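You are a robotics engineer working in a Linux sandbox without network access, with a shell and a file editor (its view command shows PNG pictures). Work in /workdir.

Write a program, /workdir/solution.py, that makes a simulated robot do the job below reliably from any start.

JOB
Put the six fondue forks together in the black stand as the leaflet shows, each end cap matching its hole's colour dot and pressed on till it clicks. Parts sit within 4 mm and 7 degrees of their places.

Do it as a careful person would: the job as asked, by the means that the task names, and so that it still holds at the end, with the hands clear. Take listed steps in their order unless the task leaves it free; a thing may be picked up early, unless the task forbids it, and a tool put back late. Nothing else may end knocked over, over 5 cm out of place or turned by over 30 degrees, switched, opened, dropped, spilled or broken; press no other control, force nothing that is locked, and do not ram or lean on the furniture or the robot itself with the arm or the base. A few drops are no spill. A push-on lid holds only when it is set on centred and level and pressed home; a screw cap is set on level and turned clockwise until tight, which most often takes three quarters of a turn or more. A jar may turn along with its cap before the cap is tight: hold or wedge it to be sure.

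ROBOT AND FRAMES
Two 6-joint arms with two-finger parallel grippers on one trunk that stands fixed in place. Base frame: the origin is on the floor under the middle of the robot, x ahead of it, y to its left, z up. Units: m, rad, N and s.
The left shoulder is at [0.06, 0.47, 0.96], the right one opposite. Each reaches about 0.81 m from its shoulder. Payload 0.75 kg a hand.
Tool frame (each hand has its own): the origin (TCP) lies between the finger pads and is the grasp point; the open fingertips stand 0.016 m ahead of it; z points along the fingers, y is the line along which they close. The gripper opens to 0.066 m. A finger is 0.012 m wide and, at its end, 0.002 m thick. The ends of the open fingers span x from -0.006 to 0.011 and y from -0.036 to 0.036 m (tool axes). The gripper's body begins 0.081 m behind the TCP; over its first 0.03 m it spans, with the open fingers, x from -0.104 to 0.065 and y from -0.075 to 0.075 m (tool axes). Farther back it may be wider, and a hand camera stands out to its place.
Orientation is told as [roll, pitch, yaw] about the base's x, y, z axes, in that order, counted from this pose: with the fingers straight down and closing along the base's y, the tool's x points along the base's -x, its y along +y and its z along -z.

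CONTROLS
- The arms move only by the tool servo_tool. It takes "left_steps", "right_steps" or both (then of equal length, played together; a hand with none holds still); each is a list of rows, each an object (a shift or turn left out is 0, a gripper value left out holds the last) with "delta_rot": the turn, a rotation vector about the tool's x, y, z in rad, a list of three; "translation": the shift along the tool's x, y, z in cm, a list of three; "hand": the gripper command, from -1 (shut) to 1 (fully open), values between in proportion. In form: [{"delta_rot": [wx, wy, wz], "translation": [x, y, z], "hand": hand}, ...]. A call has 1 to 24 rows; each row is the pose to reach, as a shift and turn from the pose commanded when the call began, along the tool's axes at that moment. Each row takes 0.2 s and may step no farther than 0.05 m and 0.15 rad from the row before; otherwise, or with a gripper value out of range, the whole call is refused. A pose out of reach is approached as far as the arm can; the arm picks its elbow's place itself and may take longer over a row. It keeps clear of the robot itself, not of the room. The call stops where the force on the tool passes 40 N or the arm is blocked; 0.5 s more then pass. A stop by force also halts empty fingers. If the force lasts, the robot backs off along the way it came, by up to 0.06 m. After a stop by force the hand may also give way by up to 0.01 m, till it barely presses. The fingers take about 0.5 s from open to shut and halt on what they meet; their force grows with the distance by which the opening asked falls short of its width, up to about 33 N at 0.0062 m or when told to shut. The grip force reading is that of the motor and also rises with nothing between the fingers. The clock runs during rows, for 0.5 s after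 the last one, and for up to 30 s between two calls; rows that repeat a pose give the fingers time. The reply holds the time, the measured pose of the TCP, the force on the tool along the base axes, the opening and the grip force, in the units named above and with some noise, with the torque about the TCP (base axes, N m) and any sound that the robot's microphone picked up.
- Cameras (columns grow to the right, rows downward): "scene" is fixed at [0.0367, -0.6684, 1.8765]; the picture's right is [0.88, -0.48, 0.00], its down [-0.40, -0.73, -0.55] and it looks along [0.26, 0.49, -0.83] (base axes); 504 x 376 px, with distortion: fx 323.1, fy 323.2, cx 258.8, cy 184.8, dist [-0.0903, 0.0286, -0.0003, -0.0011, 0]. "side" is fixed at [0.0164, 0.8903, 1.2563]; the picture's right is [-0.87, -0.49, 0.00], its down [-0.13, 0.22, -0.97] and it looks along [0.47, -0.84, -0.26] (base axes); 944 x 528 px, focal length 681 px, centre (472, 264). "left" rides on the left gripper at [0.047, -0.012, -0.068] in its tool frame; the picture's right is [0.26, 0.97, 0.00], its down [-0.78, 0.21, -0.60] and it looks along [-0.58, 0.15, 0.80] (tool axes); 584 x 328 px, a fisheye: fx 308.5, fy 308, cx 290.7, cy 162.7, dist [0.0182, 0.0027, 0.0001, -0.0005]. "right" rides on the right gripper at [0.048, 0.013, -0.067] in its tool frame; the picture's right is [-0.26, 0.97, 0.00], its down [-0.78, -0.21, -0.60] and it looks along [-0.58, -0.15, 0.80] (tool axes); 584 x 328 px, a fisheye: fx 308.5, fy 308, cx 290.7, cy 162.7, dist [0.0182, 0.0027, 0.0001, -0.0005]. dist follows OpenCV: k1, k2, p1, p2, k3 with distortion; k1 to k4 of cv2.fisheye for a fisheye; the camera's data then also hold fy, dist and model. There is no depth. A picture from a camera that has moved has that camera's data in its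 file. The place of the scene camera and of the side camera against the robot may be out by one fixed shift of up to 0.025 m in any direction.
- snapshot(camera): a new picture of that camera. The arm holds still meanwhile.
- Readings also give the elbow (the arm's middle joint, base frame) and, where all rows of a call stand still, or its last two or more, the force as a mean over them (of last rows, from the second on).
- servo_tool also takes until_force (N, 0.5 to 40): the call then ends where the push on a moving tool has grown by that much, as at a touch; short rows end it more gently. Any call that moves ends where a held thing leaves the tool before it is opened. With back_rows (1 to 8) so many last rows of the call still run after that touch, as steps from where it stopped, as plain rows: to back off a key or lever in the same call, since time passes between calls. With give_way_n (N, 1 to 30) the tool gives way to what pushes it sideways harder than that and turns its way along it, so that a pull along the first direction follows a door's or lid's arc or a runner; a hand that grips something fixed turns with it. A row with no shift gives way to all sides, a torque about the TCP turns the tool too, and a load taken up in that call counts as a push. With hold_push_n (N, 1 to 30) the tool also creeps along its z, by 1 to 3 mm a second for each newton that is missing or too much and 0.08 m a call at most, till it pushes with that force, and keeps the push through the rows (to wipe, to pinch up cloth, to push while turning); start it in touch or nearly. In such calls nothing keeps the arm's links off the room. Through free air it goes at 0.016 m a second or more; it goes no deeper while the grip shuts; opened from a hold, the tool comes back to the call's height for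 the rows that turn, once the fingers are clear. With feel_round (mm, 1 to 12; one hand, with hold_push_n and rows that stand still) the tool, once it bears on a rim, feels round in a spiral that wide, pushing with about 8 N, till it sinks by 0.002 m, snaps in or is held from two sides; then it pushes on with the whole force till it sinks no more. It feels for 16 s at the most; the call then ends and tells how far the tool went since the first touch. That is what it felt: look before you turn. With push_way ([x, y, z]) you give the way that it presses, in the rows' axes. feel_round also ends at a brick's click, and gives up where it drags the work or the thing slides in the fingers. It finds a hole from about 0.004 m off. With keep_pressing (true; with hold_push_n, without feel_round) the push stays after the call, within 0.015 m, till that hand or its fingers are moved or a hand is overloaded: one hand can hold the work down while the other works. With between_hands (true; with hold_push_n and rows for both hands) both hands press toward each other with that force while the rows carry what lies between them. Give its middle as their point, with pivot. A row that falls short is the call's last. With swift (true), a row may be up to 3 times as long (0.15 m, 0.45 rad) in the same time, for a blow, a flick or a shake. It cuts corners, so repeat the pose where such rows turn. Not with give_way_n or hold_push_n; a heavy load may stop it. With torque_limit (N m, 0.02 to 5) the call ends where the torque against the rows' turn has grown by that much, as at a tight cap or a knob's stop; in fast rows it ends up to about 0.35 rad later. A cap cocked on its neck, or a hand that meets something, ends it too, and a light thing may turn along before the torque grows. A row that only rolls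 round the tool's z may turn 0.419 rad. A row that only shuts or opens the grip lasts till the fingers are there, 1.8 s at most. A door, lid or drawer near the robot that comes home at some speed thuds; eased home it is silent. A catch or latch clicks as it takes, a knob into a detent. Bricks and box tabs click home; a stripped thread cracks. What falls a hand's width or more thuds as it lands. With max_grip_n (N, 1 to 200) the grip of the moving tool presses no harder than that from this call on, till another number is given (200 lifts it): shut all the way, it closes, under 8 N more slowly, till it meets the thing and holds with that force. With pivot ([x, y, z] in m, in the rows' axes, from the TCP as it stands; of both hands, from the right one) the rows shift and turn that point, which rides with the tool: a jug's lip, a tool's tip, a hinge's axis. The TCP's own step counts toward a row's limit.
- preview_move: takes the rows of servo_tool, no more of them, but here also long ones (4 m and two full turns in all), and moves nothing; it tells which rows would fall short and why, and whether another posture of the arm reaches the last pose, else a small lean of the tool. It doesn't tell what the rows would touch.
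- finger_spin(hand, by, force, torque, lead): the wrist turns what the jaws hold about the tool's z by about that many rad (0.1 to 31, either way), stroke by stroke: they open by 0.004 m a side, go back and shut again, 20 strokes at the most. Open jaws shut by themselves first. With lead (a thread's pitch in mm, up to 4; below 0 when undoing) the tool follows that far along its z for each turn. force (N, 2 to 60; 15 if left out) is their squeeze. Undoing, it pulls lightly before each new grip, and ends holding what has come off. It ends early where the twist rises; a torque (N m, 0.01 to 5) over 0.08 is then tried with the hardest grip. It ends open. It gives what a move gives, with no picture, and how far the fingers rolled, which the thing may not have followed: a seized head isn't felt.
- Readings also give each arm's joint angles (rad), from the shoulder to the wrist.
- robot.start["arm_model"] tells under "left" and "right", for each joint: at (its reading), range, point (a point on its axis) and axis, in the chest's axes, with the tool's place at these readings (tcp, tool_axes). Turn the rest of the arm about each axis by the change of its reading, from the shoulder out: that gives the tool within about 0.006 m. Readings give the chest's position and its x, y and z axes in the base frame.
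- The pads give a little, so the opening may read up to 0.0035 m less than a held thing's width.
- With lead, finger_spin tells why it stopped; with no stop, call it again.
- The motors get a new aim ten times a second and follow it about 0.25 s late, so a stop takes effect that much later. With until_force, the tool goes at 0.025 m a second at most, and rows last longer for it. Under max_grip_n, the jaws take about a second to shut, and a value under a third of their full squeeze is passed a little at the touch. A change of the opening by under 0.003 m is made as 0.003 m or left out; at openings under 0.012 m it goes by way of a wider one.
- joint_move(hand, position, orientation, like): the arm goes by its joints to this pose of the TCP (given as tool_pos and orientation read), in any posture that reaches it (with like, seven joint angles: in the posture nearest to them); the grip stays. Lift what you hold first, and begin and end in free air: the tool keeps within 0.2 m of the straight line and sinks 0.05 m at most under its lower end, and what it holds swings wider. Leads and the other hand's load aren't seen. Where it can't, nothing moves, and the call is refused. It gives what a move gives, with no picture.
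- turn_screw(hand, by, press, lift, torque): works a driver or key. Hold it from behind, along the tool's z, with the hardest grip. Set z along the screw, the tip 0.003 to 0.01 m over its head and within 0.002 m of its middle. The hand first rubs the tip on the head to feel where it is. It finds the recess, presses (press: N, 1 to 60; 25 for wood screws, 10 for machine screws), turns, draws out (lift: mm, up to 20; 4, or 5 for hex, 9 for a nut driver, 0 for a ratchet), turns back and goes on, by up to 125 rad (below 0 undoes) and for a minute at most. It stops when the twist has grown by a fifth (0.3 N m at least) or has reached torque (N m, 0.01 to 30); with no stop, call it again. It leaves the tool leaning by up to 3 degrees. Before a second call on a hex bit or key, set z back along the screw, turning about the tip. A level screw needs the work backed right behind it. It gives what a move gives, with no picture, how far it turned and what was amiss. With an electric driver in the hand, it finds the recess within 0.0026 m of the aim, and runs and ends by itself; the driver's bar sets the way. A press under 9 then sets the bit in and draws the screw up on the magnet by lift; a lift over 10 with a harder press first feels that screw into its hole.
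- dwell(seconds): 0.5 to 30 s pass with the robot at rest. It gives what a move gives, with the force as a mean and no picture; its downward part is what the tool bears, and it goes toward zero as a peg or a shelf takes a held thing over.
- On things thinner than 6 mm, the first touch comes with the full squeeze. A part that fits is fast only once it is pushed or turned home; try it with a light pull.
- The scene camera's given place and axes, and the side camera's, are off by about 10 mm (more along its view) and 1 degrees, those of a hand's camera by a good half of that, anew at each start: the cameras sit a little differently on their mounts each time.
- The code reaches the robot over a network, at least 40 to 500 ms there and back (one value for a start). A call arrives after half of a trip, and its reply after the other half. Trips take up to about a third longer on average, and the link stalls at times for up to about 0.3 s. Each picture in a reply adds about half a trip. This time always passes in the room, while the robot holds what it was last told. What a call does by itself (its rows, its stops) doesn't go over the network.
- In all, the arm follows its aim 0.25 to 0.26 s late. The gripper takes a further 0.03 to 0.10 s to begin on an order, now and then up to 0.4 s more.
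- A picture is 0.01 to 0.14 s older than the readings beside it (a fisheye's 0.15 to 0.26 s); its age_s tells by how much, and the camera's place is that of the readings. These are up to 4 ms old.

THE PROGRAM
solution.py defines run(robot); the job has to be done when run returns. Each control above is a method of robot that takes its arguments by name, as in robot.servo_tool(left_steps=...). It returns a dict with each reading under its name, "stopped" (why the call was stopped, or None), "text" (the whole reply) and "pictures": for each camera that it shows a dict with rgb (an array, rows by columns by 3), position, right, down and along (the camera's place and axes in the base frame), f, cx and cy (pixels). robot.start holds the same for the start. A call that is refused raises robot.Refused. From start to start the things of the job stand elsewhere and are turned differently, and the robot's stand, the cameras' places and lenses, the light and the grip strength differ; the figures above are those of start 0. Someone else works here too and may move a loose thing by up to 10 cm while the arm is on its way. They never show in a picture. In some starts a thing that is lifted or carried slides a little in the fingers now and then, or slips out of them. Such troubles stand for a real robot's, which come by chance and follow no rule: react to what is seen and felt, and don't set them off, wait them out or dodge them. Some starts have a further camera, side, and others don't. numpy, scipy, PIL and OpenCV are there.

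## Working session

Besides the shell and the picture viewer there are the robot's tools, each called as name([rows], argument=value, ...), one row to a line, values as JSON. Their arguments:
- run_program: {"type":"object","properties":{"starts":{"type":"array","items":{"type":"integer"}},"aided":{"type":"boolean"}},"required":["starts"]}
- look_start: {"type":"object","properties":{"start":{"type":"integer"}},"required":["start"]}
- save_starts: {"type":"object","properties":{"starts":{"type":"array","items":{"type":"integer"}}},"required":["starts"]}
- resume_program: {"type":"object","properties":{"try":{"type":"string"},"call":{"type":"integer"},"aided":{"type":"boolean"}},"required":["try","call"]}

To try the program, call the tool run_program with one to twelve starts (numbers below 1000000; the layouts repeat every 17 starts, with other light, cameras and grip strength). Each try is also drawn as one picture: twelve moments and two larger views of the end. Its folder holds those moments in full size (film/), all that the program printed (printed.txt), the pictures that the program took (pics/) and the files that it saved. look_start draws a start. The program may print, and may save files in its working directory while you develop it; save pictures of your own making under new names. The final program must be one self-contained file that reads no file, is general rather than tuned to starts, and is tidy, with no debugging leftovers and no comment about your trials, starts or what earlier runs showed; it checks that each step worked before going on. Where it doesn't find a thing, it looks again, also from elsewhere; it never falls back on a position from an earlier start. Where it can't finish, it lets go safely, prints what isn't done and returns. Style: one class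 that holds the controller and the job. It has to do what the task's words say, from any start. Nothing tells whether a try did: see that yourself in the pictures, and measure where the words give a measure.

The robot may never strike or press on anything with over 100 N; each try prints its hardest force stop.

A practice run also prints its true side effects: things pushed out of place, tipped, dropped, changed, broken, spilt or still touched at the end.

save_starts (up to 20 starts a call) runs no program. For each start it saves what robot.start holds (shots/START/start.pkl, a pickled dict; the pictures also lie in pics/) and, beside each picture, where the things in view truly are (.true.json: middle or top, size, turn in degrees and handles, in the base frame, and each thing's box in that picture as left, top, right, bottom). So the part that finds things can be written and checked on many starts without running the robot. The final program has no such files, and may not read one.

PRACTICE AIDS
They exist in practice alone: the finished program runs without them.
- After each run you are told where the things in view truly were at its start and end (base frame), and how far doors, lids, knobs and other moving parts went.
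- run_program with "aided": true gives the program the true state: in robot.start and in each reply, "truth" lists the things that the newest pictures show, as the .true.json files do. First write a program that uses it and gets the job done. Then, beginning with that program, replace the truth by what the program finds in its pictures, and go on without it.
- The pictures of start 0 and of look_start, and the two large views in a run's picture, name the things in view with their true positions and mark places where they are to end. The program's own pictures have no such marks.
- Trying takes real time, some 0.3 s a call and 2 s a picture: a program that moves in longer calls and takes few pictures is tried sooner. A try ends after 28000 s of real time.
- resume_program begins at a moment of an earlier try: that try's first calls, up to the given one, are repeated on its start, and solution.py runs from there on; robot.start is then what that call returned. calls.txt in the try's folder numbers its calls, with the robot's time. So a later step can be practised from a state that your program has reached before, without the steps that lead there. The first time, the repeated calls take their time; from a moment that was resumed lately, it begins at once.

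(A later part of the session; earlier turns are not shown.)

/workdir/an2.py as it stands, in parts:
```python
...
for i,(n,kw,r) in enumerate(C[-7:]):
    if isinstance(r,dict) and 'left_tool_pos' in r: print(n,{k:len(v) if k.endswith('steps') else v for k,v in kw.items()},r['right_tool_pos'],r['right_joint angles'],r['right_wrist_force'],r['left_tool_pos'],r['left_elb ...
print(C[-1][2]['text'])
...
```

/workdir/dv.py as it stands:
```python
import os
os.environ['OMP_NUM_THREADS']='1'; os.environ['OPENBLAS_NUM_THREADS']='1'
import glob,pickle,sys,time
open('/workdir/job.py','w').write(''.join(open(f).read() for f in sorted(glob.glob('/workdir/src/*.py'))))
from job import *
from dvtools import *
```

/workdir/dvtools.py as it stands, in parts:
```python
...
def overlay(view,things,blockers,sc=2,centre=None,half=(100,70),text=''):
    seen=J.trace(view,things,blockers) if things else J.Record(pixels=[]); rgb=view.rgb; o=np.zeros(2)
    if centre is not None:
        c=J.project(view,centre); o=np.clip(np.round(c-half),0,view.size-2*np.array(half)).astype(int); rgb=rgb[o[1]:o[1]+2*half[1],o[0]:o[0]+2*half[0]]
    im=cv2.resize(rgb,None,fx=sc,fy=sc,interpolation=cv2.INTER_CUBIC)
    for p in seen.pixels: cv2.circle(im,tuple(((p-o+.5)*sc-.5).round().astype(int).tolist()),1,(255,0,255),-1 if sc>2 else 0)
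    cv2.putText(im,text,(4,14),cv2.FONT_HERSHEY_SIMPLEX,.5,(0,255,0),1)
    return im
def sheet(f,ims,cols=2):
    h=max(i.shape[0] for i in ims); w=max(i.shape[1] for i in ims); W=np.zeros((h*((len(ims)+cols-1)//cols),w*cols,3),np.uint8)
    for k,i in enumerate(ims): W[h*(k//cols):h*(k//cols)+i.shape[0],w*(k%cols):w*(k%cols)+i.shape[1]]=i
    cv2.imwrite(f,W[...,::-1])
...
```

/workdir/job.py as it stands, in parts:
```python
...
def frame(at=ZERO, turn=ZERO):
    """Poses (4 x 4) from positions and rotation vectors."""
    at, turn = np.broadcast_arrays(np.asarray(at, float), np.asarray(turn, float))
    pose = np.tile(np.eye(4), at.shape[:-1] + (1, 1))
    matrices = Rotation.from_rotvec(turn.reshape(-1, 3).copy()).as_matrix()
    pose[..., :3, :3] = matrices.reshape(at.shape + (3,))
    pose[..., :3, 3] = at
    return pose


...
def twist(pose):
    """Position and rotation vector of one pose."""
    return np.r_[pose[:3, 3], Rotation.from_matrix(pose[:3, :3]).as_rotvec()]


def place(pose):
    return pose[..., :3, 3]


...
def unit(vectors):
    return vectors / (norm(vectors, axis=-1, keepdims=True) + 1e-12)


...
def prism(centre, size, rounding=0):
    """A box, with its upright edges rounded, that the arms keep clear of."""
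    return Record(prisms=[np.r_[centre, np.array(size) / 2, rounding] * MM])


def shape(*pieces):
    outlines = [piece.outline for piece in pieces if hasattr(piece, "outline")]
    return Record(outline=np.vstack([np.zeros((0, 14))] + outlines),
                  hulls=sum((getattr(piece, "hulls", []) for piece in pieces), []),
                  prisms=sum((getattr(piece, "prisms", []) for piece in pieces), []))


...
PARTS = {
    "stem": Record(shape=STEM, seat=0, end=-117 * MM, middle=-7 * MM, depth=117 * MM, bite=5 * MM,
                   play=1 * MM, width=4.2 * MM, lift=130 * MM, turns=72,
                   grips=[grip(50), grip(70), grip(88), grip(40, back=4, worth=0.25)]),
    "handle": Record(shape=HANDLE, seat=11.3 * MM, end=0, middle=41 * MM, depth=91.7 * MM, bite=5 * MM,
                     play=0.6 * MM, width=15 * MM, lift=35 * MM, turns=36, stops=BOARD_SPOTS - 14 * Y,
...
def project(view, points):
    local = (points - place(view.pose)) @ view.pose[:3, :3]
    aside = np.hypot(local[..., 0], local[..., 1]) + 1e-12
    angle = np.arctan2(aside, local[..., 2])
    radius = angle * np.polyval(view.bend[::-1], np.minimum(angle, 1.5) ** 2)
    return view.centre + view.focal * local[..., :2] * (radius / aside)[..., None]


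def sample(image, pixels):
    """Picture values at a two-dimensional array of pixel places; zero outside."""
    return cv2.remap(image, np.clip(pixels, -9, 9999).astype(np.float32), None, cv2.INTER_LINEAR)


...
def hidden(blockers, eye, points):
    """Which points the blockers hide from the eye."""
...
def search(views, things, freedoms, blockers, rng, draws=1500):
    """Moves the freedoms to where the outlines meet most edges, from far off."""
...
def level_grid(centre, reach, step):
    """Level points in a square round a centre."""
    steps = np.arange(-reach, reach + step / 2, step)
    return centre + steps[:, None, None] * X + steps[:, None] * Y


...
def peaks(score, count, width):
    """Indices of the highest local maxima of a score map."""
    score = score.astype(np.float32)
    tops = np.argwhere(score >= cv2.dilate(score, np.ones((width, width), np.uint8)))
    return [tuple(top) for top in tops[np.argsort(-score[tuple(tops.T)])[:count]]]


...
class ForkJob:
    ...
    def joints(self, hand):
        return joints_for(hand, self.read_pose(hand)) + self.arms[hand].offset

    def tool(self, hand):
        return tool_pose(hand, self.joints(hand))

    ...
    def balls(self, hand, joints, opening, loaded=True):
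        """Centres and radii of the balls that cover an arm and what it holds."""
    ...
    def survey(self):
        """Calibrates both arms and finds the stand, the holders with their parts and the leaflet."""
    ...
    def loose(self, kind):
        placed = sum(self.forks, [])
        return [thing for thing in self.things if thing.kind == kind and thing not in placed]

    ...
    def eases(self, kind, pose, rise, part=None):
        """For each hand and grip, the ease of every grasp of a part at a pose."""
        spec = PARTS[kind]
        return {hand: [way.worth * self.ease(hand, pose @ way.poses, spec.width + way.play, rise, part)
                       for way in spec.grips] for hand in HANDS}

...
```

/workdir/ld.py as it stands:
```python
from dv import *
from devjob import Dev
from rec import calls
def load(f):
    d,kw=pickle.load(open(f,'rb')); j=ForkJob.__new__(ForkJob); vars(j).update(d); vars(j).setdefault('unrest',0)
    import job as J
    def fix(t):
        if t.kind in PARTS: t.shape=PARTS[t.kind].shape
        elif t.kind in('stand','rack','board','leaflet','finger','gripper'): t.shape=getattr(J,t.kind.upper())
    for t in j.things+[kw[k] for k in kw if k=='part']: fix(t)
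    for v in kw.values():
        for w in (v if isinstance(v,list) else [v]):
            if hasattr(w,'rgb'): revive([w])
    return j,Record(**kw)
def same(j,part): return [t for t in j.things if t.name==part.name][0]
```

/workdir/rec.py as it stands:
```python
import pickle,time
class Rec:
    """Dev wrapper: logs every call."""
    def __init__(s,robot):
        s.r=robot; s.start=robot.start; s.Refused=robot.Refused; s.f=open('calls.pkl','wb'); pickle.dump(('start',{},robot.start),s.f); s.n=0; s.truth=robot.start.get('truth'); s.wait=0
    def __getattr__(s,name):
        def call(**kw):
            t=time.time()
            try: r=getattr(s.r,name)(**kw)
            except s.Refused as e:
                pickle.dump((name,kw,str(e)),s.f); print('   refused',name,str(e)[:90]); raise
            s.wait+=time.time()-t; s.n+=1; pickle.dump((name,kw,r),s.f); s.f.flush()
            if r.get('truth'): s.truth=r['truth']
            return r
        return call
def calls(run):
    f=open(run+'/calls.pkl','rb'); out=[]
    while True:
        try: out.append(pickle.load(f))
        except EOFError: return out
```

View /workdir/t.jpg

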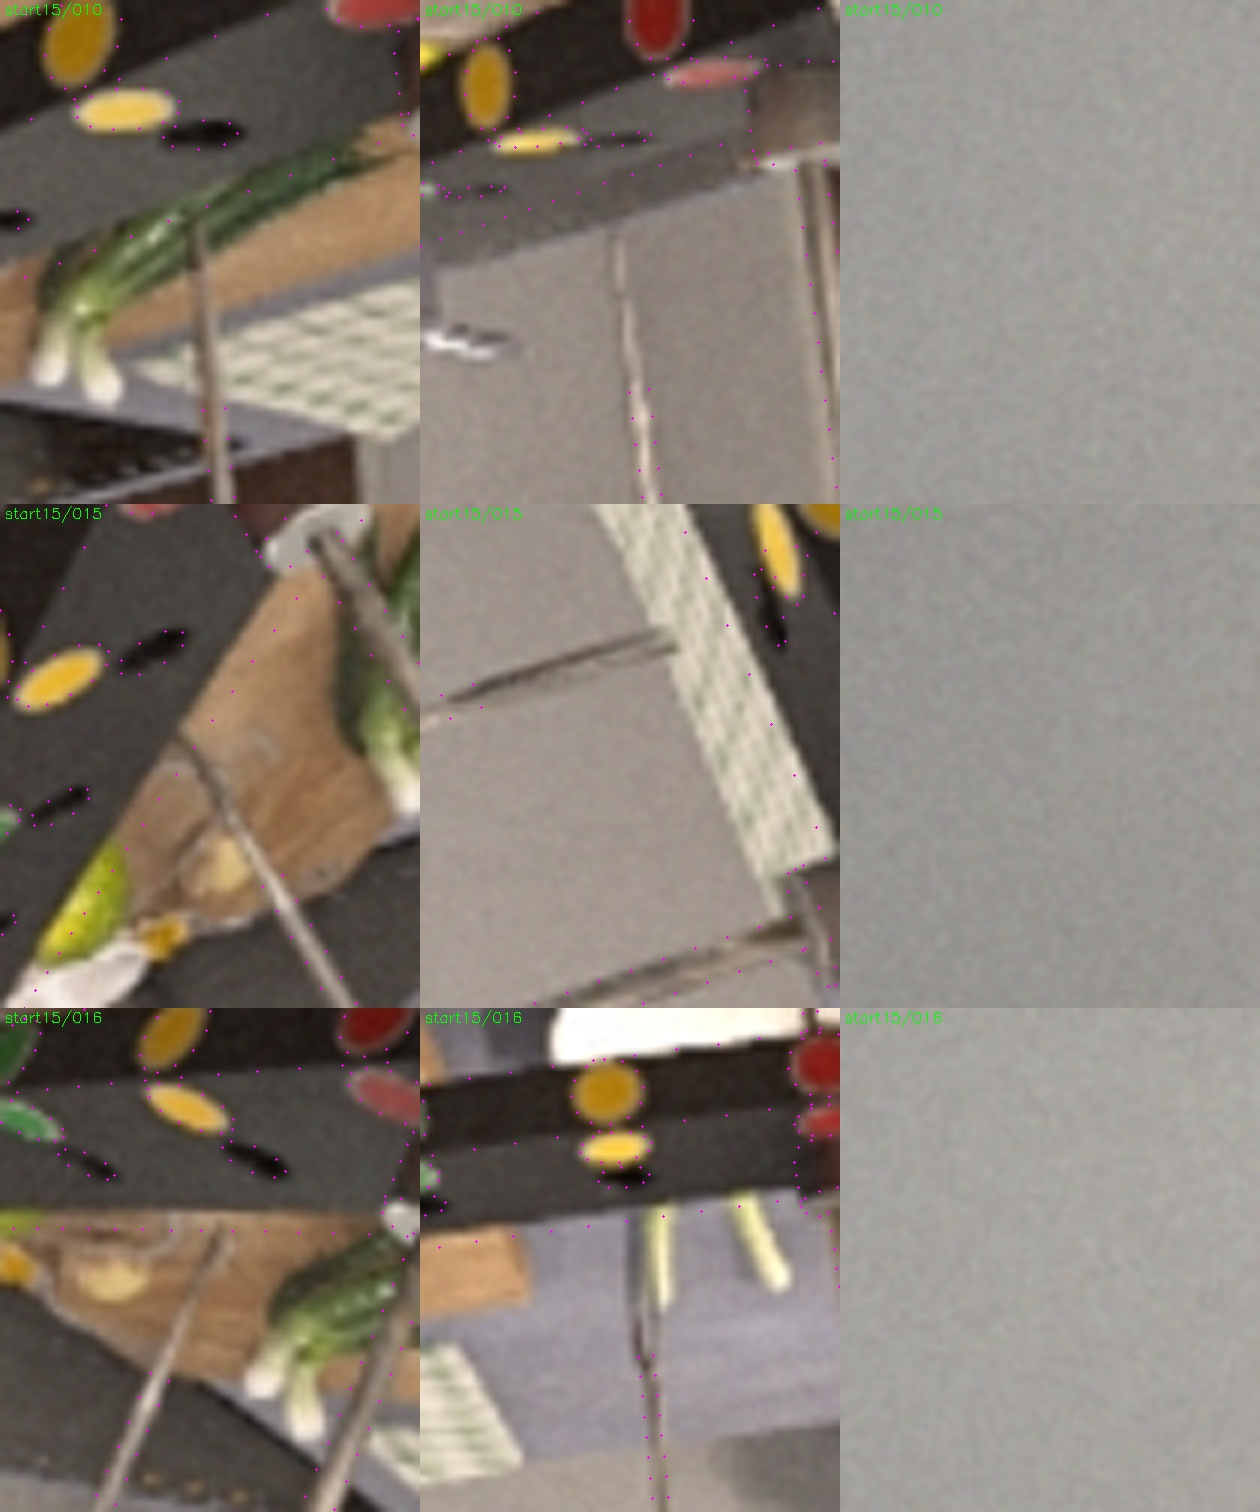

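```bash
cd /workdir && cat > t29.py <<'E'
import re,glob,numpy as np,collections
np.set_printoptions(precision=2,suppress=True)
R=collections.defaultdict(list)
for f in sorted(glob.glob('runs/01[456]_*/log.txt')):
    L=open(f).read().split('\n'); kind=None
    for i,l in enumerate(L):
        m=re.search(r'PLAN (\w+) (\w+)',l)
        if m: kind,hand=m.groups()
        m=re.search(r'meas q.*eyes (\[.*\]) true-est \[(.*?)\]',l)
        if m:
            eyes=eval(m.group(1))[:-1]; e=np.array(m.group(2).split(),float); az=np.radians([a[1] for a in eyes]); d=np.array([np.cos(az).mean(),np.sin(az).mean()]); d/=np.linalg.norm(d)
            low=[x for x in L[i+1:i+5] if 'lower to' in x]
            if not low: continue
            m2=re.search(r'lower to (-?\d+): \[(.*?)\]',low[0]); ok=float(m2.group(2).split()[2])<int(m2.group(1))+(5 if kind!='cap' else 7)
            R[kind].append((f[5:-8],hand,e[:2]@d,e[0]*-d[1]+e[1]*d[0],e[2],np.ptp(np.degrees(az)),ok))
for k,r in R.items():
    a=np.array([x[2:] for x in r],float); print(k,len(a),'mean',a.mean(0),'sd',a.std(0))
    for lo,hi in ((0,25),(25,40),(40,55),(55,200)):
        b=a[(a[:,3]>=lo)&(a[:,3]<hi)]
        if len(b): print('  base',lo,hi,len(b),b.mean(0),b.std(0)[:3])
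for run in sorted({x[0] for x in R['stem']}):
    a=np.array([x[2:] for x in R['stem'] if x[0]==run],float); print(run,len(a),a.mean(0))
E
python3 t29.py
```

```text
stem 162 mean [-0.79  0.3  -0.85 41.99  0.85] sd [1.31 0.64 0.59 9.59 0.36]
  base 0 25 8 [-1.79 -0.28 -0.75 20.62  0.62] [1.14 0.67 0.59]
  base 25 40 55 [-0.93  0.34 -0.85 34.47  0.85] [1.56 0.62 0.5 ]
  base 40 55 82 [-0.7   0.3  -0.88 45.73  0.87] [1.12 0.6  0.64]
  base 55 200 17 [-0.31  0.48 -0.75 58.35  0.82] [1.   0.69 0.58]
handle 105 mean [-0.34 -0.1  -0.3  42.84  0.97] sd [0.72 0.67 0.66 9.95 0.17]
  base 0 25 3 [-0.33  0.57 -0.77 21.33  1.  ] [0.72 0.22 0.26]
  base 25 40 39 [-0.6  -0.07 -0.23 34.05  0.97] [0.71 0.64 0.52]
  base 40 55 51 [-0.16 -0.23 -0.33 46.69  0.98] [0.71 0.66 0.72]
  base 55 200 12 [-0.29  0.18 -0.32 60.42  0.92] [0.56 0.67 0.76]
cap 35 mean [ 0.05 -0.27 -0.13 41.77  0.94] sd [ 0.92  0.63  0.42 13.02  0.23]
  base 0 25 2 [ 1.4  -0.75  0.15 21.5   0.5 ] [1.48 0.31 0.35]
  base 25 40 15 [-0.26 -0.31 -0.09 32.8   0.93] [0.77 0.65 0.35]
  base 40 55 12 [ 0.04 -0.23 -0.31 45.    1.  ] [0.6  0.65 0.44]
  base 55 200 6 [ 0.42 -0.11  0.03 64.5   1.  ] [0.99 0.51 0.41]
014_start13 6 [-1.01 -0.05 -0.62 50.83  0.5 ]
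014_start2 11 [-0.51  0.71 -0.6  46.    0.91]
014_start5 6 [-1.1   0.63 -0.93 41.33  1.  ]
014_start6 6 [-0.2   0.59 -0.68 48.67  1.  ]
014_start7 10 [-1.    0.49 -0.81 44.4   0.9 ]
015_start10 10 [-0.99  0.01 -1.22 43.5   0.8 ]
015_start11 11 [-0.6   0.3  -0.93 40.55  1.  ]
015_start2 11 [-0.17  0.7  -0.47 37.18  1.  ]
015_start6 6 [-0.15  0.5  -0.53 36.17  1.  ]
015_start7 9 [-0.94  0.68 -0.92 38.22  1.  ]
015_start8 11 [ 0.17  0.09 -1.01 39.91  0.91]
016_start14 10 [-0.7  -0.07 -0.9  46.1   0.9 ]
016_start15 20 [-2.39 -0.3  -1.28 37.55  0.3 ]
016_start16 6 [-0.79  0.68 -1.27 49.    1.  ]
016_start24 10 [-1.32  0.27 -0.7  42.2   0.8 ]
016_start25 10 [-0.12  0.28 -0.8  39.4   1.  ]
016_start29 9 [ 0.18  0.57 -0.24 44.    1.  ]
```

```bash
cd /workdir && python3 - <<'E'
import cv2,glob,numpy as np
ims=[]
for r in ['016_start24','016_start14','016_start15','016_start16','016_start25','016_start29','015_start2','015_start6','015_start10','015_start11','014_start5','014_start13']:
    im=cv2.imread('runs/%s/pics/000_scene.png'%r)[10:290,170:490]; im=cv2.resize(im,None,fx=1.5,fy=1.5,interpolation=cv2.INTER_CUBIC); cv2.putText(im,r,(4,14),0,.5,(0,255,0)); ims.append(im)
cv2.imwrite('t.jpg',np.vstack([np.hstack(ims[i:i+4]) for i in range(0,12,4)]))
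E
```

```text
(no output)
```

View /workdir/t.jpg

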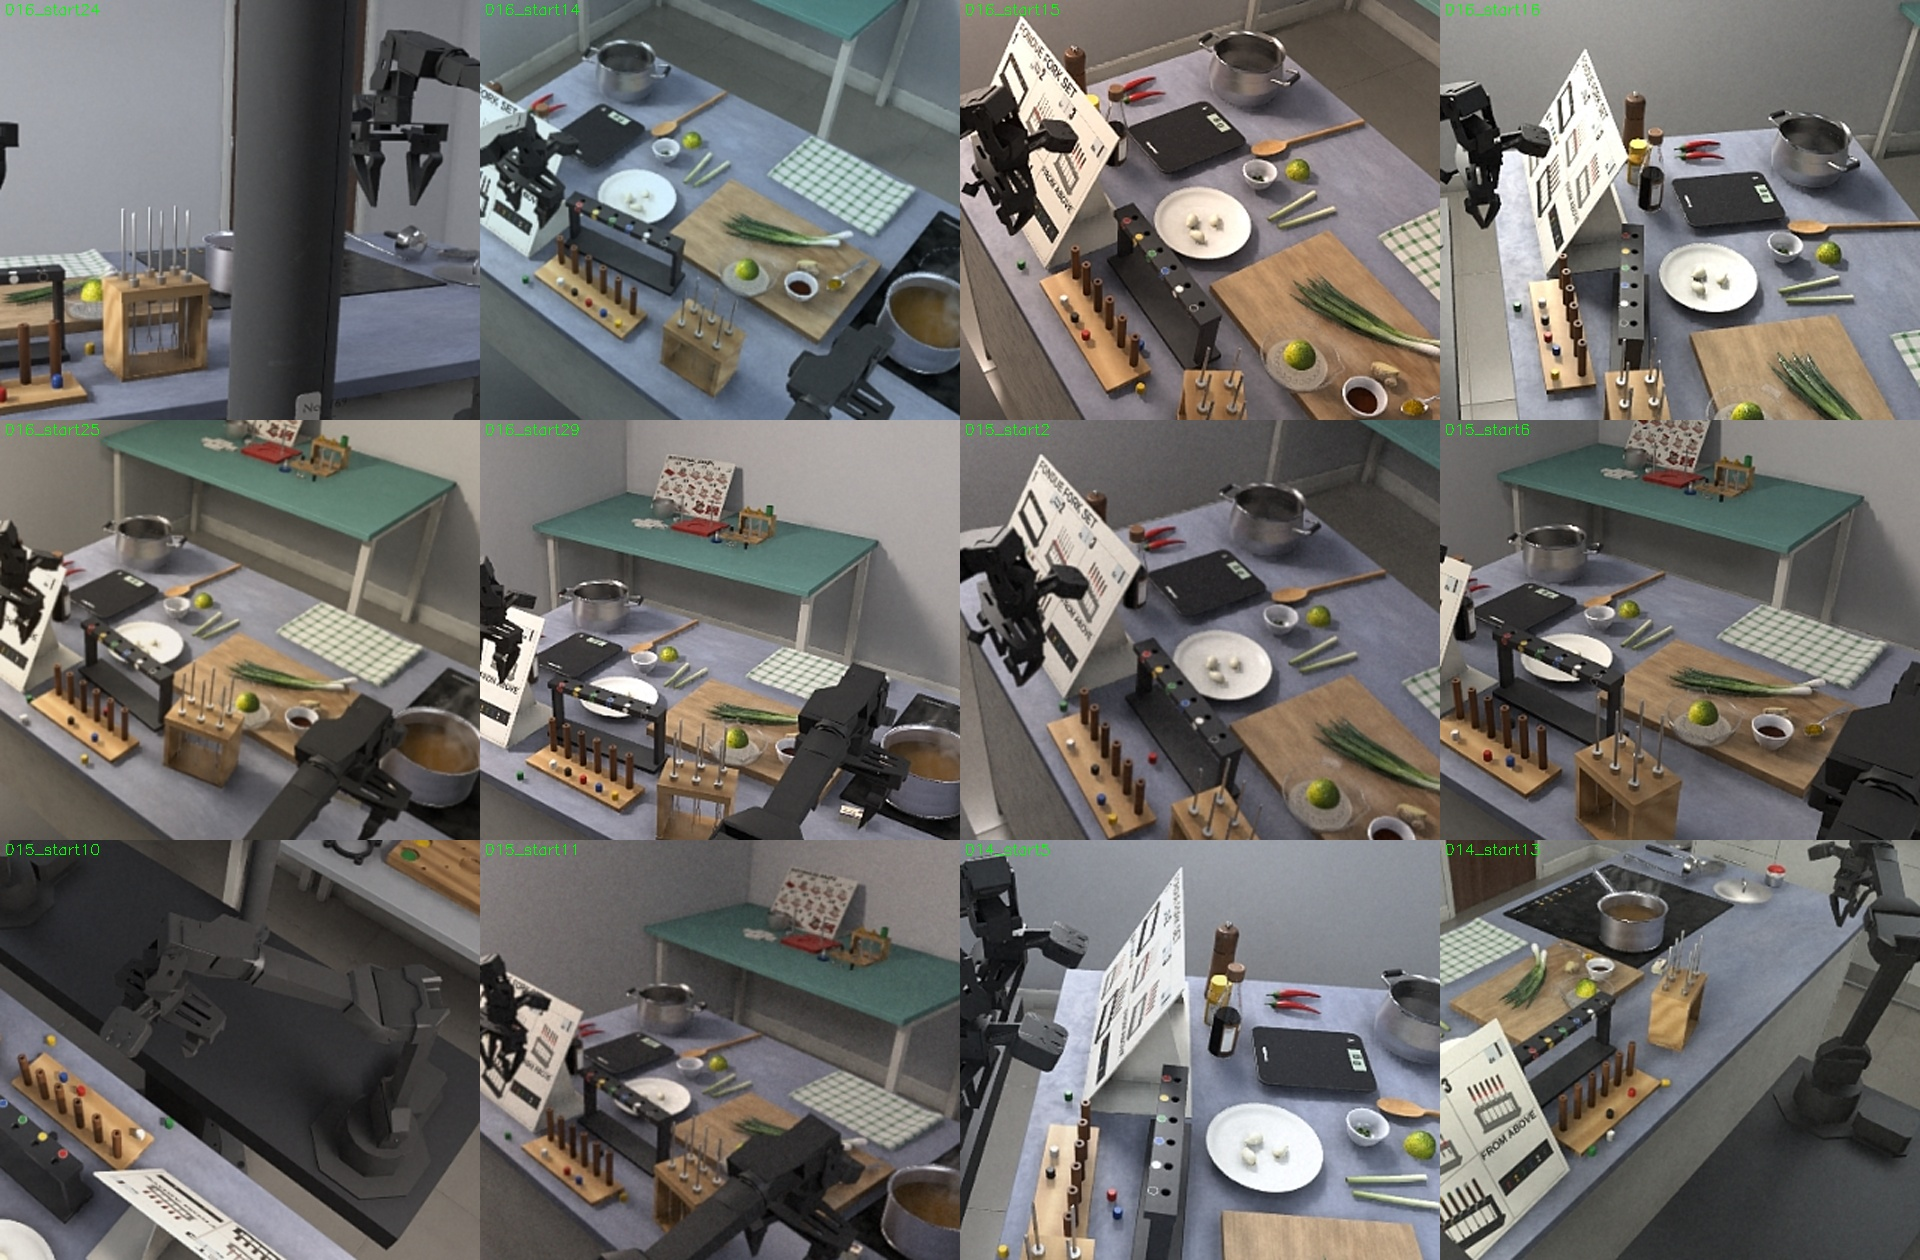

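```bash
cd /workdir && cat > t30.py <<'E'
from ld import *
import json,glob
def ray(d,px):
    K=np.array([[d['f'],0,d['cx']],[0,d.get('fy',d['f']),d['cy']],[0,0,1]]); p=cv2.undistortPoints(np.array([[px]],float),K,np.array(d.get('dist',[0]*5),float))[0,0]
    return np.array(d['position']),p[0]*np.array(d['right'])+p[1]*np.array(d['down'])+np.array(d['along'])
P={'016_start14':(747-480,270),'016_start15':(1295-960,355),'016_start25':(247,703-420),'016_start29':(737-480,738-420),'015_start2':(1325-960,795-420),'015_start6':(1702-1440,714-420),'014_start13':(1587-1440,989-840)}
for r,p in P.items():
    d=json.load(open('runs/%s/pics/000_scene.json'%r)); o,v=ray(d,np.array(p)/1.5+(170,10)); print(r,[(o+v*(z-o[2])/v[2]).round(3).tolist() for z in (.96,)])
j,_=load('runs/016_start24/w43.pkl'); q=j.joints('right'); c,rad=j.balls('right',q[None],0,False)
print(j.tool('right')); 
for p,r in list(zip(c[0],rad))[-len(GRIPPER_BALLS)-6-8:]: print((p*1000).round(),r*1000)
print(j.arms['right'].lead*1000, j.reading['right_wrist_force'])
print(place(j.rack.pose),twist(j.rack.pose)[5]/DEG)
j,a=load('runs/016_start24/048_find.pkl'); j2,a2=load('runs/016_start24/047_find.pkl')
V=a2.views+a.views
def grid(v,z):
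    im=cv2.resize(v.rgb,None,fx=1.6,fy=1.6)
    for x in np.arange(.5,.7,.05):
        for y in np.arange(-.4,.2,.05):
            p=(project(v,np.array([x,y,z]))*1.6).astype(int)
            if abs(p).max()<2000: cv2.circle(im,tuple(p.tolist()),2,(255,0,0),-1); cv2.putText(im,'%d,%d'%(round(x*100),round(y*100)),tuple(p.tolist()),0,.33,(255,255,0))
    return im
sheet('t.jpg',[grid(v,.92) for v in V],2)
E
python3 t30.py
```

```text
016_start14 [[0.612, -0.151, 0.96]]
016_start15 [[0.626, -0.221, 0.96]]
016_start25 [[0.642, -0.076, 0.96]]
016_start29 [[0.617, -0.158, 0.96]]
015_start2 [[0.684, -0.096, 0.96]]
015_start6 [[0.666, -0.109, 0.96]]
014_start13 [[0.639, -0.333, 0.96]]
[[-0.38  0.86 -0.33  0.51]
 [ 0.6   0.5   0.62 -0.09]
 [ 0.7   0.04 -0.71  0.93]
 [ 0.    0.    0.    1.  ]]
[ 500. -102.  947.] 6.0
[ 509. -123.  941.] 7.92
[ 505. -117.  949.] 7.92
[ 501. -110.  956.] 7.92
[ 508. -138.  961.] 19.0
[ 514. -150.  973.] 19.0
[ 499. -125.  977.] 19.0
[ 505. -136.  989.] 19.0
[ 490. -179.  994.] 26.000000000000004
[ 520. -161.  995.] 26.000000000000004
[ 554. -141.  997.] 26.000000000000004
[ 584. -124.  998.] 26.000000000000004
[ 507. -123. 1022.] 20.0
[ 525. -112. 1023.] 20.0
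[ 573. -209.  951.] 32.0
[ 563. -194.  983.] 22.0
[ 549. -174. 1023.] 42.0
[ 561. -196. 1048.] 45.0
[ 572. -218. 1073.] 48.0
[ 304. -350. 1100.] 48.0
[ 349. -328. 1095.] 48.0
[ 393. -306. 1091.] 48.0
[ 438. -284. 1086.] 48.0
[ 483. -262. 1081.] 48.0
[ 527. -240. 1077.] 48.0
[[ -5.71 -15.08  -4.32 -24.46  -5.99  -5.02]
 [ 25.31  35.6   30.42  -0.93  -2.48  16.75]] [0.6, 0.6, 0.7]
[ 0.42 -0.16  0.9 ] -87.54915357718534
```

View /workdir/t.jpg

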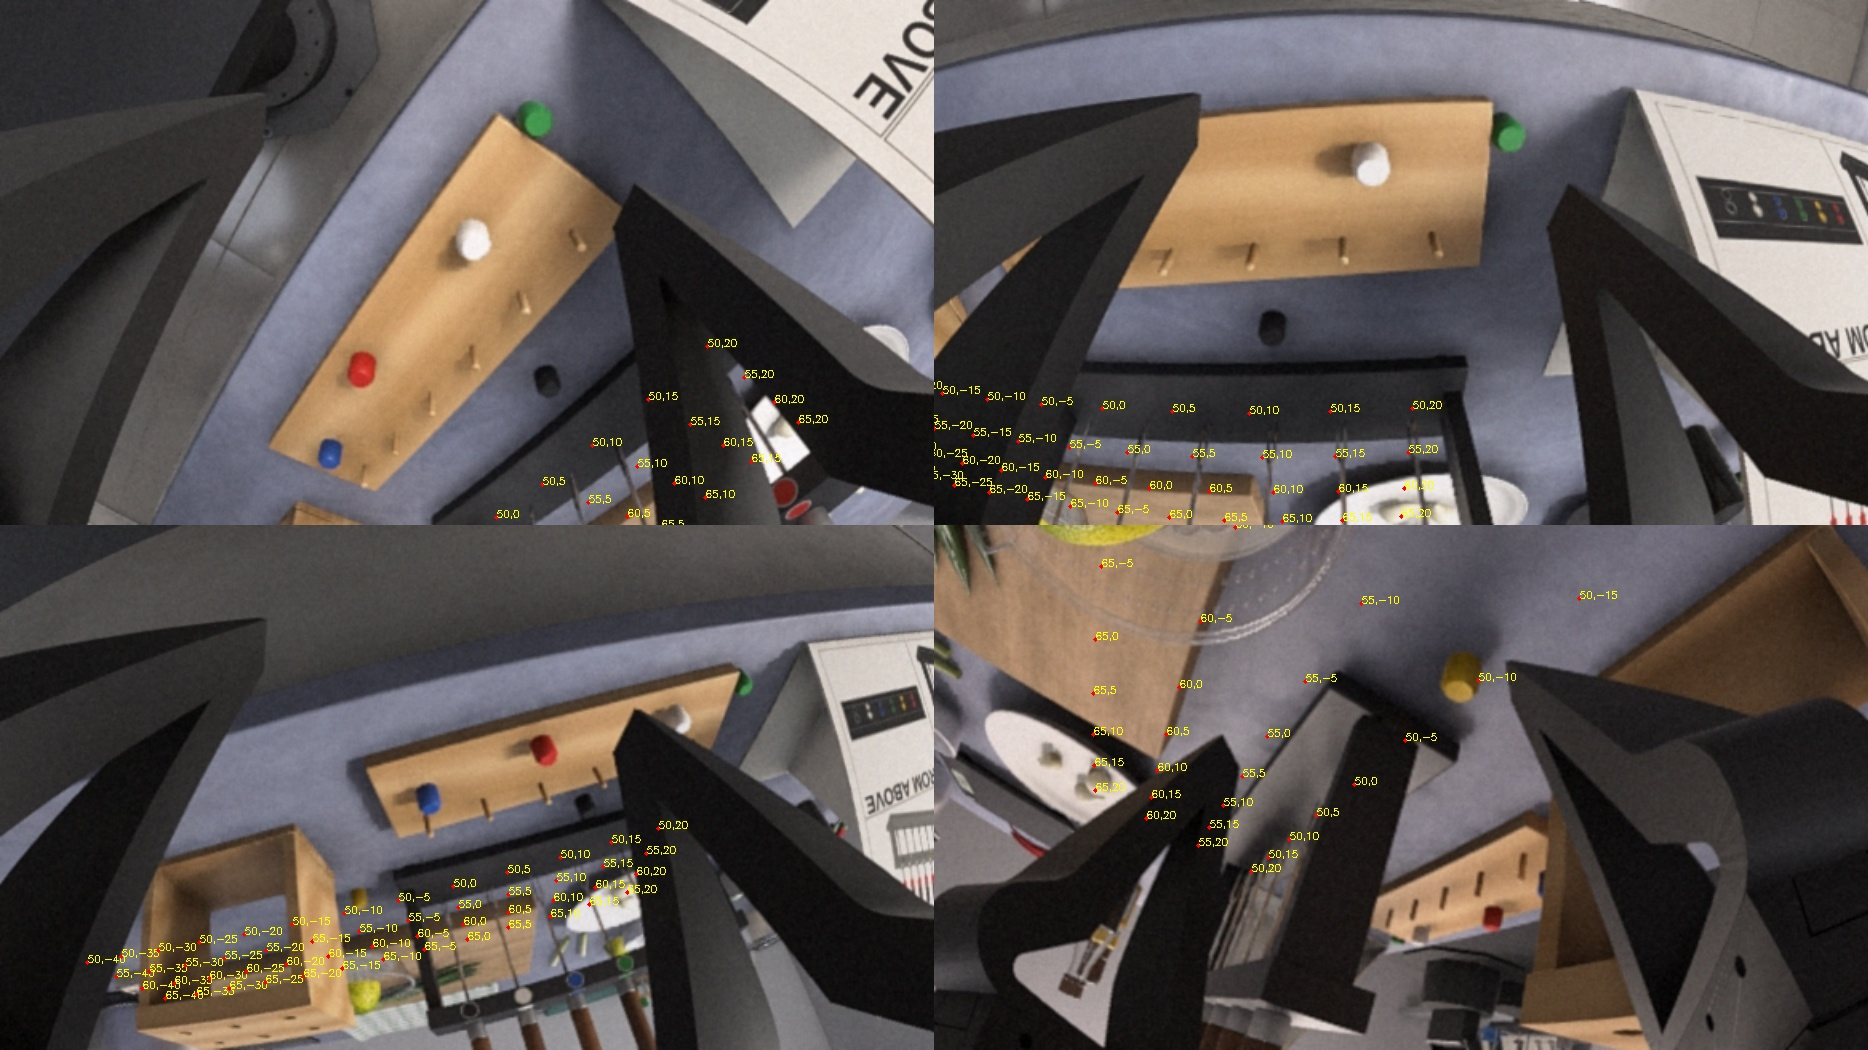

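```bash
cd /workdir && cat > t31.py <<'E'
from ld import *
import job as J
def zone(steps): return shape(prism((500, 0, 450), (2000, 3000, 900)), prism((830, 0, 950), (400, 3000, 140)), prism((650, -950, 950), (600, 800, 200)),*(prism((x+200,0,900),(400,3000,2*h)) for x,h in steps))
for f,p in (('016_start24/w42',(.5,-.087,.9)),('013_start6/w30',None)):
  try: j,_=load('runs/%s.pkl'%f)
  except Exception as e: print(e); continue
  if p is None: continue
  c=[c for c in j.loose('cap') if norm(place(c.pose)-p)<.02][0]
  for steps in ([],[(570,65),(600,95)],[(560,65),(590,95)],[(550,65),(580,95)],[(550,100)]):
    j.things[0].shape=j.unexplored.shape=zone(steps)
    tk=j.eases('cap',c.pose,PARTS['cap'].lift,c)['right']; print(steps,[round(float(e.max()),3) for e in tk])
    k=int(np.argmax([e.max() for e in tk])); r,col=np.unravel_index(tk[k].argmax(),tk[k].shape); T=c.pose@PARTS['cap'].grips[k].poses[r,col]; print('   tilt',r*7.5,'z',T[:3,2],'x',T[:3,0])
E
python3 t31.py; grep -h "keep cap" runs/01[3-6]*/log.txt | awk '{gsub(/[\[\]]/," "); if ($4+0>470) print}' | cut -c1-70; grep -H "keep cap" runs/01[3-6]*/log.txt | awk '{gsub(/[\[\]]/," "); if ($5+0>470) print $1,$5,$6}'
```

```text
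[] [0.044, 0.235, 0.039, 0.046, 0.019]
   tilt 135.0 z [-0.35  0.61 -0.71] x [-0.35  0.61  0.71]
[(570, 65), (600, 95)] [0.0, 0.0, 0.0, 0.0, 0.0]
   tilt 0.0 z [1. 0. 0.] x [ 0.  0. -1.]
[(560, 65), (590, 95)] [0.0, 0.0, 0.0, 0.0, 0.0]
   tilt 0.0 z [1. 0. 0.] x [ 0.  0. -1.]
[(550, 65), (580, 95)] [0.0, 0.0, 0.0, 0.0, 0.0]
   tilt 0.0 z [1. 0. 0.] x [ 0.  0. -1.]
[(550, 100)] [0.0, 0.0, 0.0, 0.0, 0.0]
   tilt 0.0 z [1. 0. 0.] x [ 0.  0. -1.]
[Errno 2] No such file or directory: 'runs/013_start6/w30.pkl'
    keep cap 1017  500. 139. 908.  axis  0. 0. 1.  0 true-est  -1.3  0
    keep cap 813  495. 202. 908.  axis  0. 0. 1.  5 
    keep cap 858  560. -48. 908.  axis  0. 0. 1.  1 true-est  -1.4 -0.
    keep cap 976  488. 164. 908.  axis  0. 0. 1.  5 
    keep cap 973  502. 140. 908.  axis  0. 0. 1.  0 true-est  -4.1 -0.
    keep cap 768  495. 200. 908.  axis  0. 0. 1.  5 
    keep cap 833  558. -46. 908.  axis  0. 0. 1.  1 true-est   0.8 -1.
    keep cap 904  500. -86. 908.  axis  0. 0. 1.  1 true-est  -0.  -0.
    keep cap 1083  500. -87. 908.  axis  0. 0. 1.  1 true-est  -0.5  0
runs/014_start2/log.txt: 500. 139.
runs/014_start6/log.txt: 495. 202.
runs/014_start6/log.txt: 560. -48.
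runs/015_start11/log.txt: 488. 164.
runs/015_start2/log.txt: 502. 140.
runs/015_start6/log.txt: 495. 200.
runs/015_start6/log.txt: 558. -46.
runs/015_start7/log.txt: 500. -86.
runs/016_start24/log.txt: 500. -87.
```

```bash
cd /workdir && cat > t32.py <<'E'
from ld import *
j,a=load('runs/016_start24/survey.pkl'); V=a.views+load('runs/016_start24/048_find.pkl')[1].views
c=np.array([.63,-.14,.95])
V=[v for v in V if sample(v.free,project(v,c)[None,None])[0,0]>0 and not hidden(j.things,place(v.pose),c[None])[0]]
print(len(V))
ims=[]
for v in V[:12]:
    im=overlay(v,[],[],3,c,(80,60),text=str((place(v.pose)*1000).round()))
    ims.append(im)
sheet('t.jpg',ims,4)
# lime rays
A=np.zeros((3,3));b=np.zeros(3)
for v in V:
    r,g,bl=np.moveaxis(v.rgb.astype(float),2,0); m=((g>1.8*bl+10)&(g>.85*r)&(g>70)).astype(np.uint8)
    n,lab,st,ce=cv2.connectedComponentsWithStats(m); p=project(v,c); k=[i for i in range(1,n) if norm(ce[i]-p)<70 and st[i,4]>60]
    if not k: continue
    i=max(k,key=lambda i:st[i,4]); q=(ce[i]-v.centre)/v.focal; an=norm(q); d=v.pose[:3,:3]@np.r_[unit(q)*np.sin(an),np.cos(an)]
    M=np.eye(3)-np.outer(d,d); A+=M; b+=M@place(v.pose); print(st[i],np.sqrt(st[i,4]/np.pi)/308*norm(c-place(v.pose)))
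print(np.linalg.solve(A,b))
E
python3 t32.py
```

```text
6
[198  81  25  25 461] 0.022568295800088758
[259  13  22  19 250] 0.01993522555289066
[238 200  26  23 447] 0.022121153085945842
[322 159  17  24 268] 0.01695411910865166
[273 176  16  24 263] 0.016219416047157677
[241  93  26  22 330] 0.017600792779848825
[ 0.63 -0.13  0.96]
```

View /workdir/t.jpg

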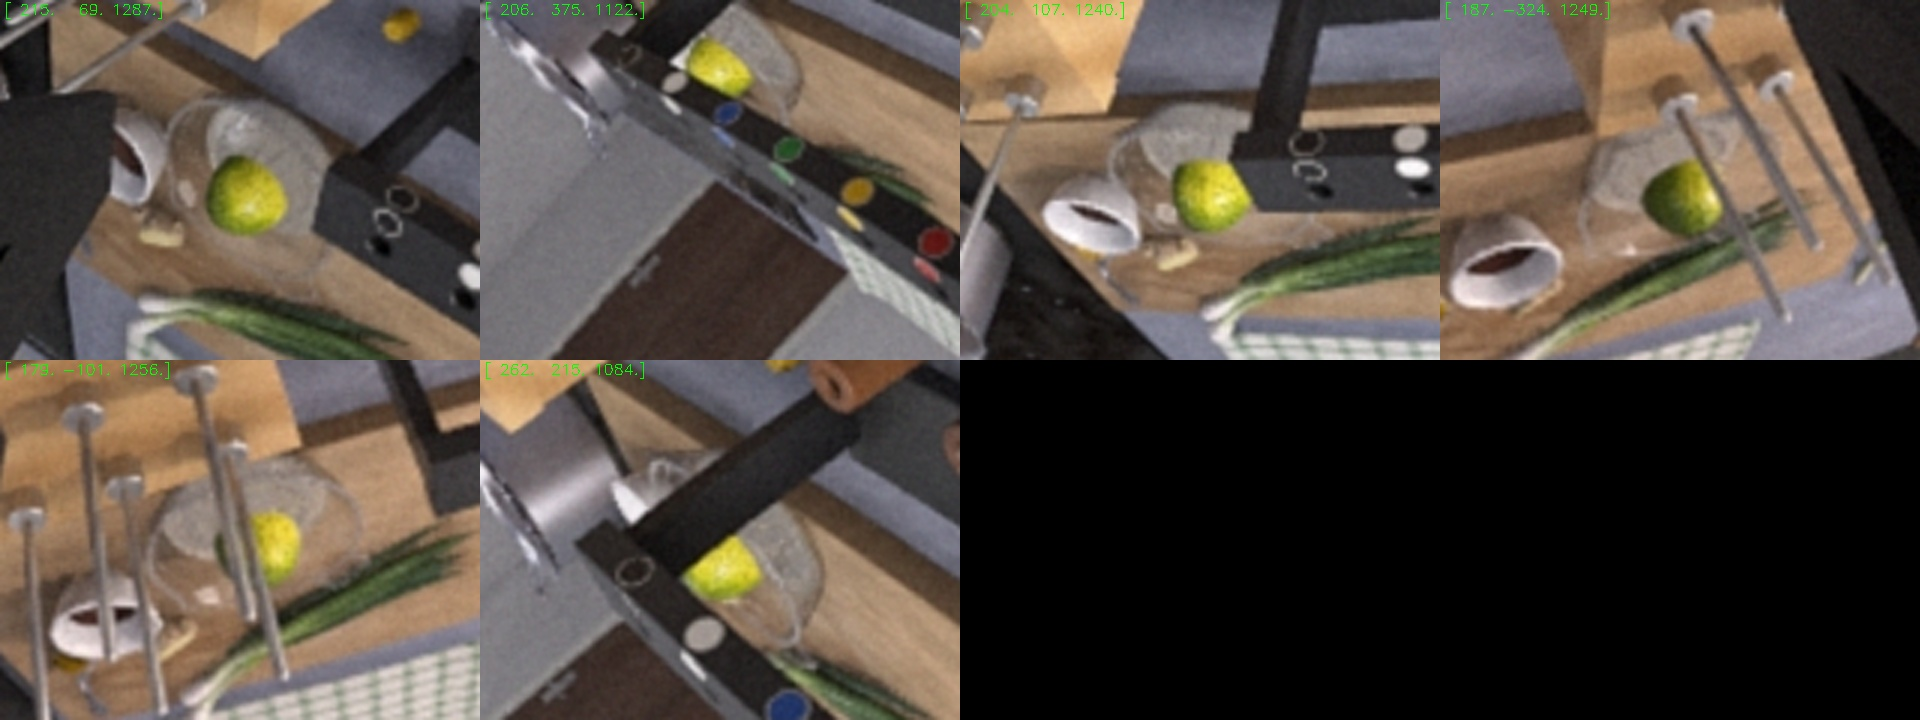

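```bash
cd /workdir && cat > t33.py <<'E'
from ld import *
import glob
for f in sorted(glob.glob('runs/01[3456]*/survey.pkl')):
    j,a=load(f); grid=level_grid(np.array([.7,-.2,.962]),.25,5*MM); votes=0
    for v in a.views:
        r,g,b=np.moveaxis(sample(v.rgb,project(v,grid)).astype(float),2,0); votes=votes+((g>1.8*b+10)&(g>.85*r))
    s=cv2.GaussianBlur(votes.astype(np.float32),(0,0),3); print(f[5:-11],[((grid[t][:2]*1000).round().astype(int).tolist(),round(float(s[t]),1)) for t in peaks(s,2,15)],(place(j.stand.pose)[:2]*1000).round())
JU=shape(prism((0,0,42),(130,130,86),65),prism((115,0,10),(300,420,20)),prism((25,-100,30),(70,70,60),35))
j,_=load('runs/016_start24/w42.pkl'); j.add('juicer',JU,frame((.63,-.13,.9))); c=[c for c in j.loose('cap') if norm(place(c.pose)-(.5,-.087,.9))<.02][0]; P=j.rack.pose
for d in [(0,0),(-40,0),(-28,-28),(0,-40),(-30,0),(0,-30),(-21,-21)]:
    j.rack.pose=frame(np.r_[d,0]*MM)@P
    tk=j.eases('cap',c.pose,PARTS['cap'].lift,c); print(d,{h:[round(float(e.max()),3) for e in E] for h,E in tk.items()})
    tk=tk['right']; k=int(np.argmax([e.max() for e in tk])); r,col=np.unravel_index(tk[k].argmax(),tk[k].shape); T=c.pose@PARTS['cap'].grips[k].poses[r,col]; print('   tilt',r*7.5,'z',T[:3,2],'x',T[:3,0])
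E
python3 t33.py
```

```text
013_start0 [([625, -225], 6.7), ([650, 5], 0.6)] [499. -10.]
013_start13 [([630, -340], 6.7), ([860, 30], 1.5)] [ 509. -117.]
013_start3 [([625, -175], 5.6), ([805, 10], 0.2)] [506.  44.]
013_start6 [([675, -85], 6.2), ([790, 50], 0.2)] [570. 156.]
013_start7 [([625, -125], 8.0), ([785, -45], 0.0)] [505.  91.]
013_start9 [([625, -220], 3.7), ([695, 50], 0.6)] [481.   7.]
014_start13 [([625, -335], 5.2), ([855, 50], 2.0)] [ 509. -116.]
014_start2 [([685, -70], 6.2), ([860, -190], 0.5)] [558. 148.]
014_start5 [([630, -240], 7.0), ([695, -375], 0.9)] [512.  16.]
014_start6 [([675, -85], 7.8), ([950, -175], 0.9)] [571. 157.]
014_start7 [([625, -125], 7.4), ([820, -140], 0.0)] [505.  91.]
014_start8 [([635, -75], 3.1), ([805, -90], 0.0)] [515. 166.]
015_start10 [([645, -185], 5.6), ([950, -45], 0.4)] [509.  43.]
015_start11 [([680, -85], 6.5), ([815, 50], 0.1)] [556. 165.]
015_start2 [([680, -70], 5.6), ([950, -40], 0.0)] [557. 148.]
015_start6 [([670, -85], 6.1), ([820, -80], 0.0)] [571. 157.]
015_start7 [([630, -130], 4.8), ([785, -160], 0.7)] [506.  92.]
015_start8 [([640, -80], 5.1), ([845, -5], 0.0)] [513. 168.]
016_start14 [([640, -130], 4.7), ([735, -10], 0.1)] [507. 114.]
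016_start15 [([640, -240], 6.2), ([805, -385], 1.4)] [501. -14.]
016_start16 [([620, -165], 4.2), ([725, 20], 0.5)] [498.  73.]
016_start24 [([635, -130], 6.3), ([790, -30], 0.2)] [506.  92.]
016_start25 [([630, -75], 5.5), ([820, -50], 0.3)] [513. 170.]
016_start29 [([615, -130], 7.5), ([715, 50], 0.3)] [502. 115.]
(0, 0) {'left': [0.0, 0.0, 0.0, 0.0, 0.0], 'right': [0.0, 0.0, 0.0, 0.0, 0.0]}
   tilt 0.0 z [1. 0. 0.] x [ 0.  0. -1.]
(-40, 0) {'left': [0.0, 0.0, 0.0, 0.0, 0.0], 'right': [0.0, 0.035, 0.009, 0.008, 0.013]}
   tilt 105.0 z [-0.08  0.25 -0.97] x [-0.3   0.92  0.26]
(-28, -28) {'left': [0.0, 0.0, 0.0, 0.0, 0.0], 'right': [0.0, 0.034, 0.009, 0.003, 0.009]}
   tilt 105.0 z [-0.08  0.25 -0.97] x [-0.3   0.92  0.26]
(0, -40) {'left': [0.0, 0.0, 0.003, 0.004, 0.0], 'right': [0.0, 0.0, 0.003, 0.004, 0.0]}
   tilt 37.5 z [ 0.72 -0.32 -0.61] x [-0.56  0.25 -0.79]
(-30, 0) {'left': [0.0, 0.0, 0.0, 0.0, 0.0], 'right': [0.0, 0.034, 0.009, 0.003, 0.012]}
   tilt 105.0 z [-0.08  0.25 -0.97] x [-0.3   0.92  0.26]
(0, -30) {'left': [0.0, 0.0, 0.0, 0.0, 0.0], 'right': [0.0, 0.0, 0.0, 0.0, 0.0]}
   tilt 0.0 z [1. 0. 0.] x [ 0.  0. -1.]
(-21, -21) {'left': [0.0, 0.0, 0.0, 0.0, 0.0], 'right': [0.0, 0.0, 0.0, 0.0, 0.0]}
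   tilt 0.0 z [1. 0. 0.] x [ 0.  0. -1.]
```

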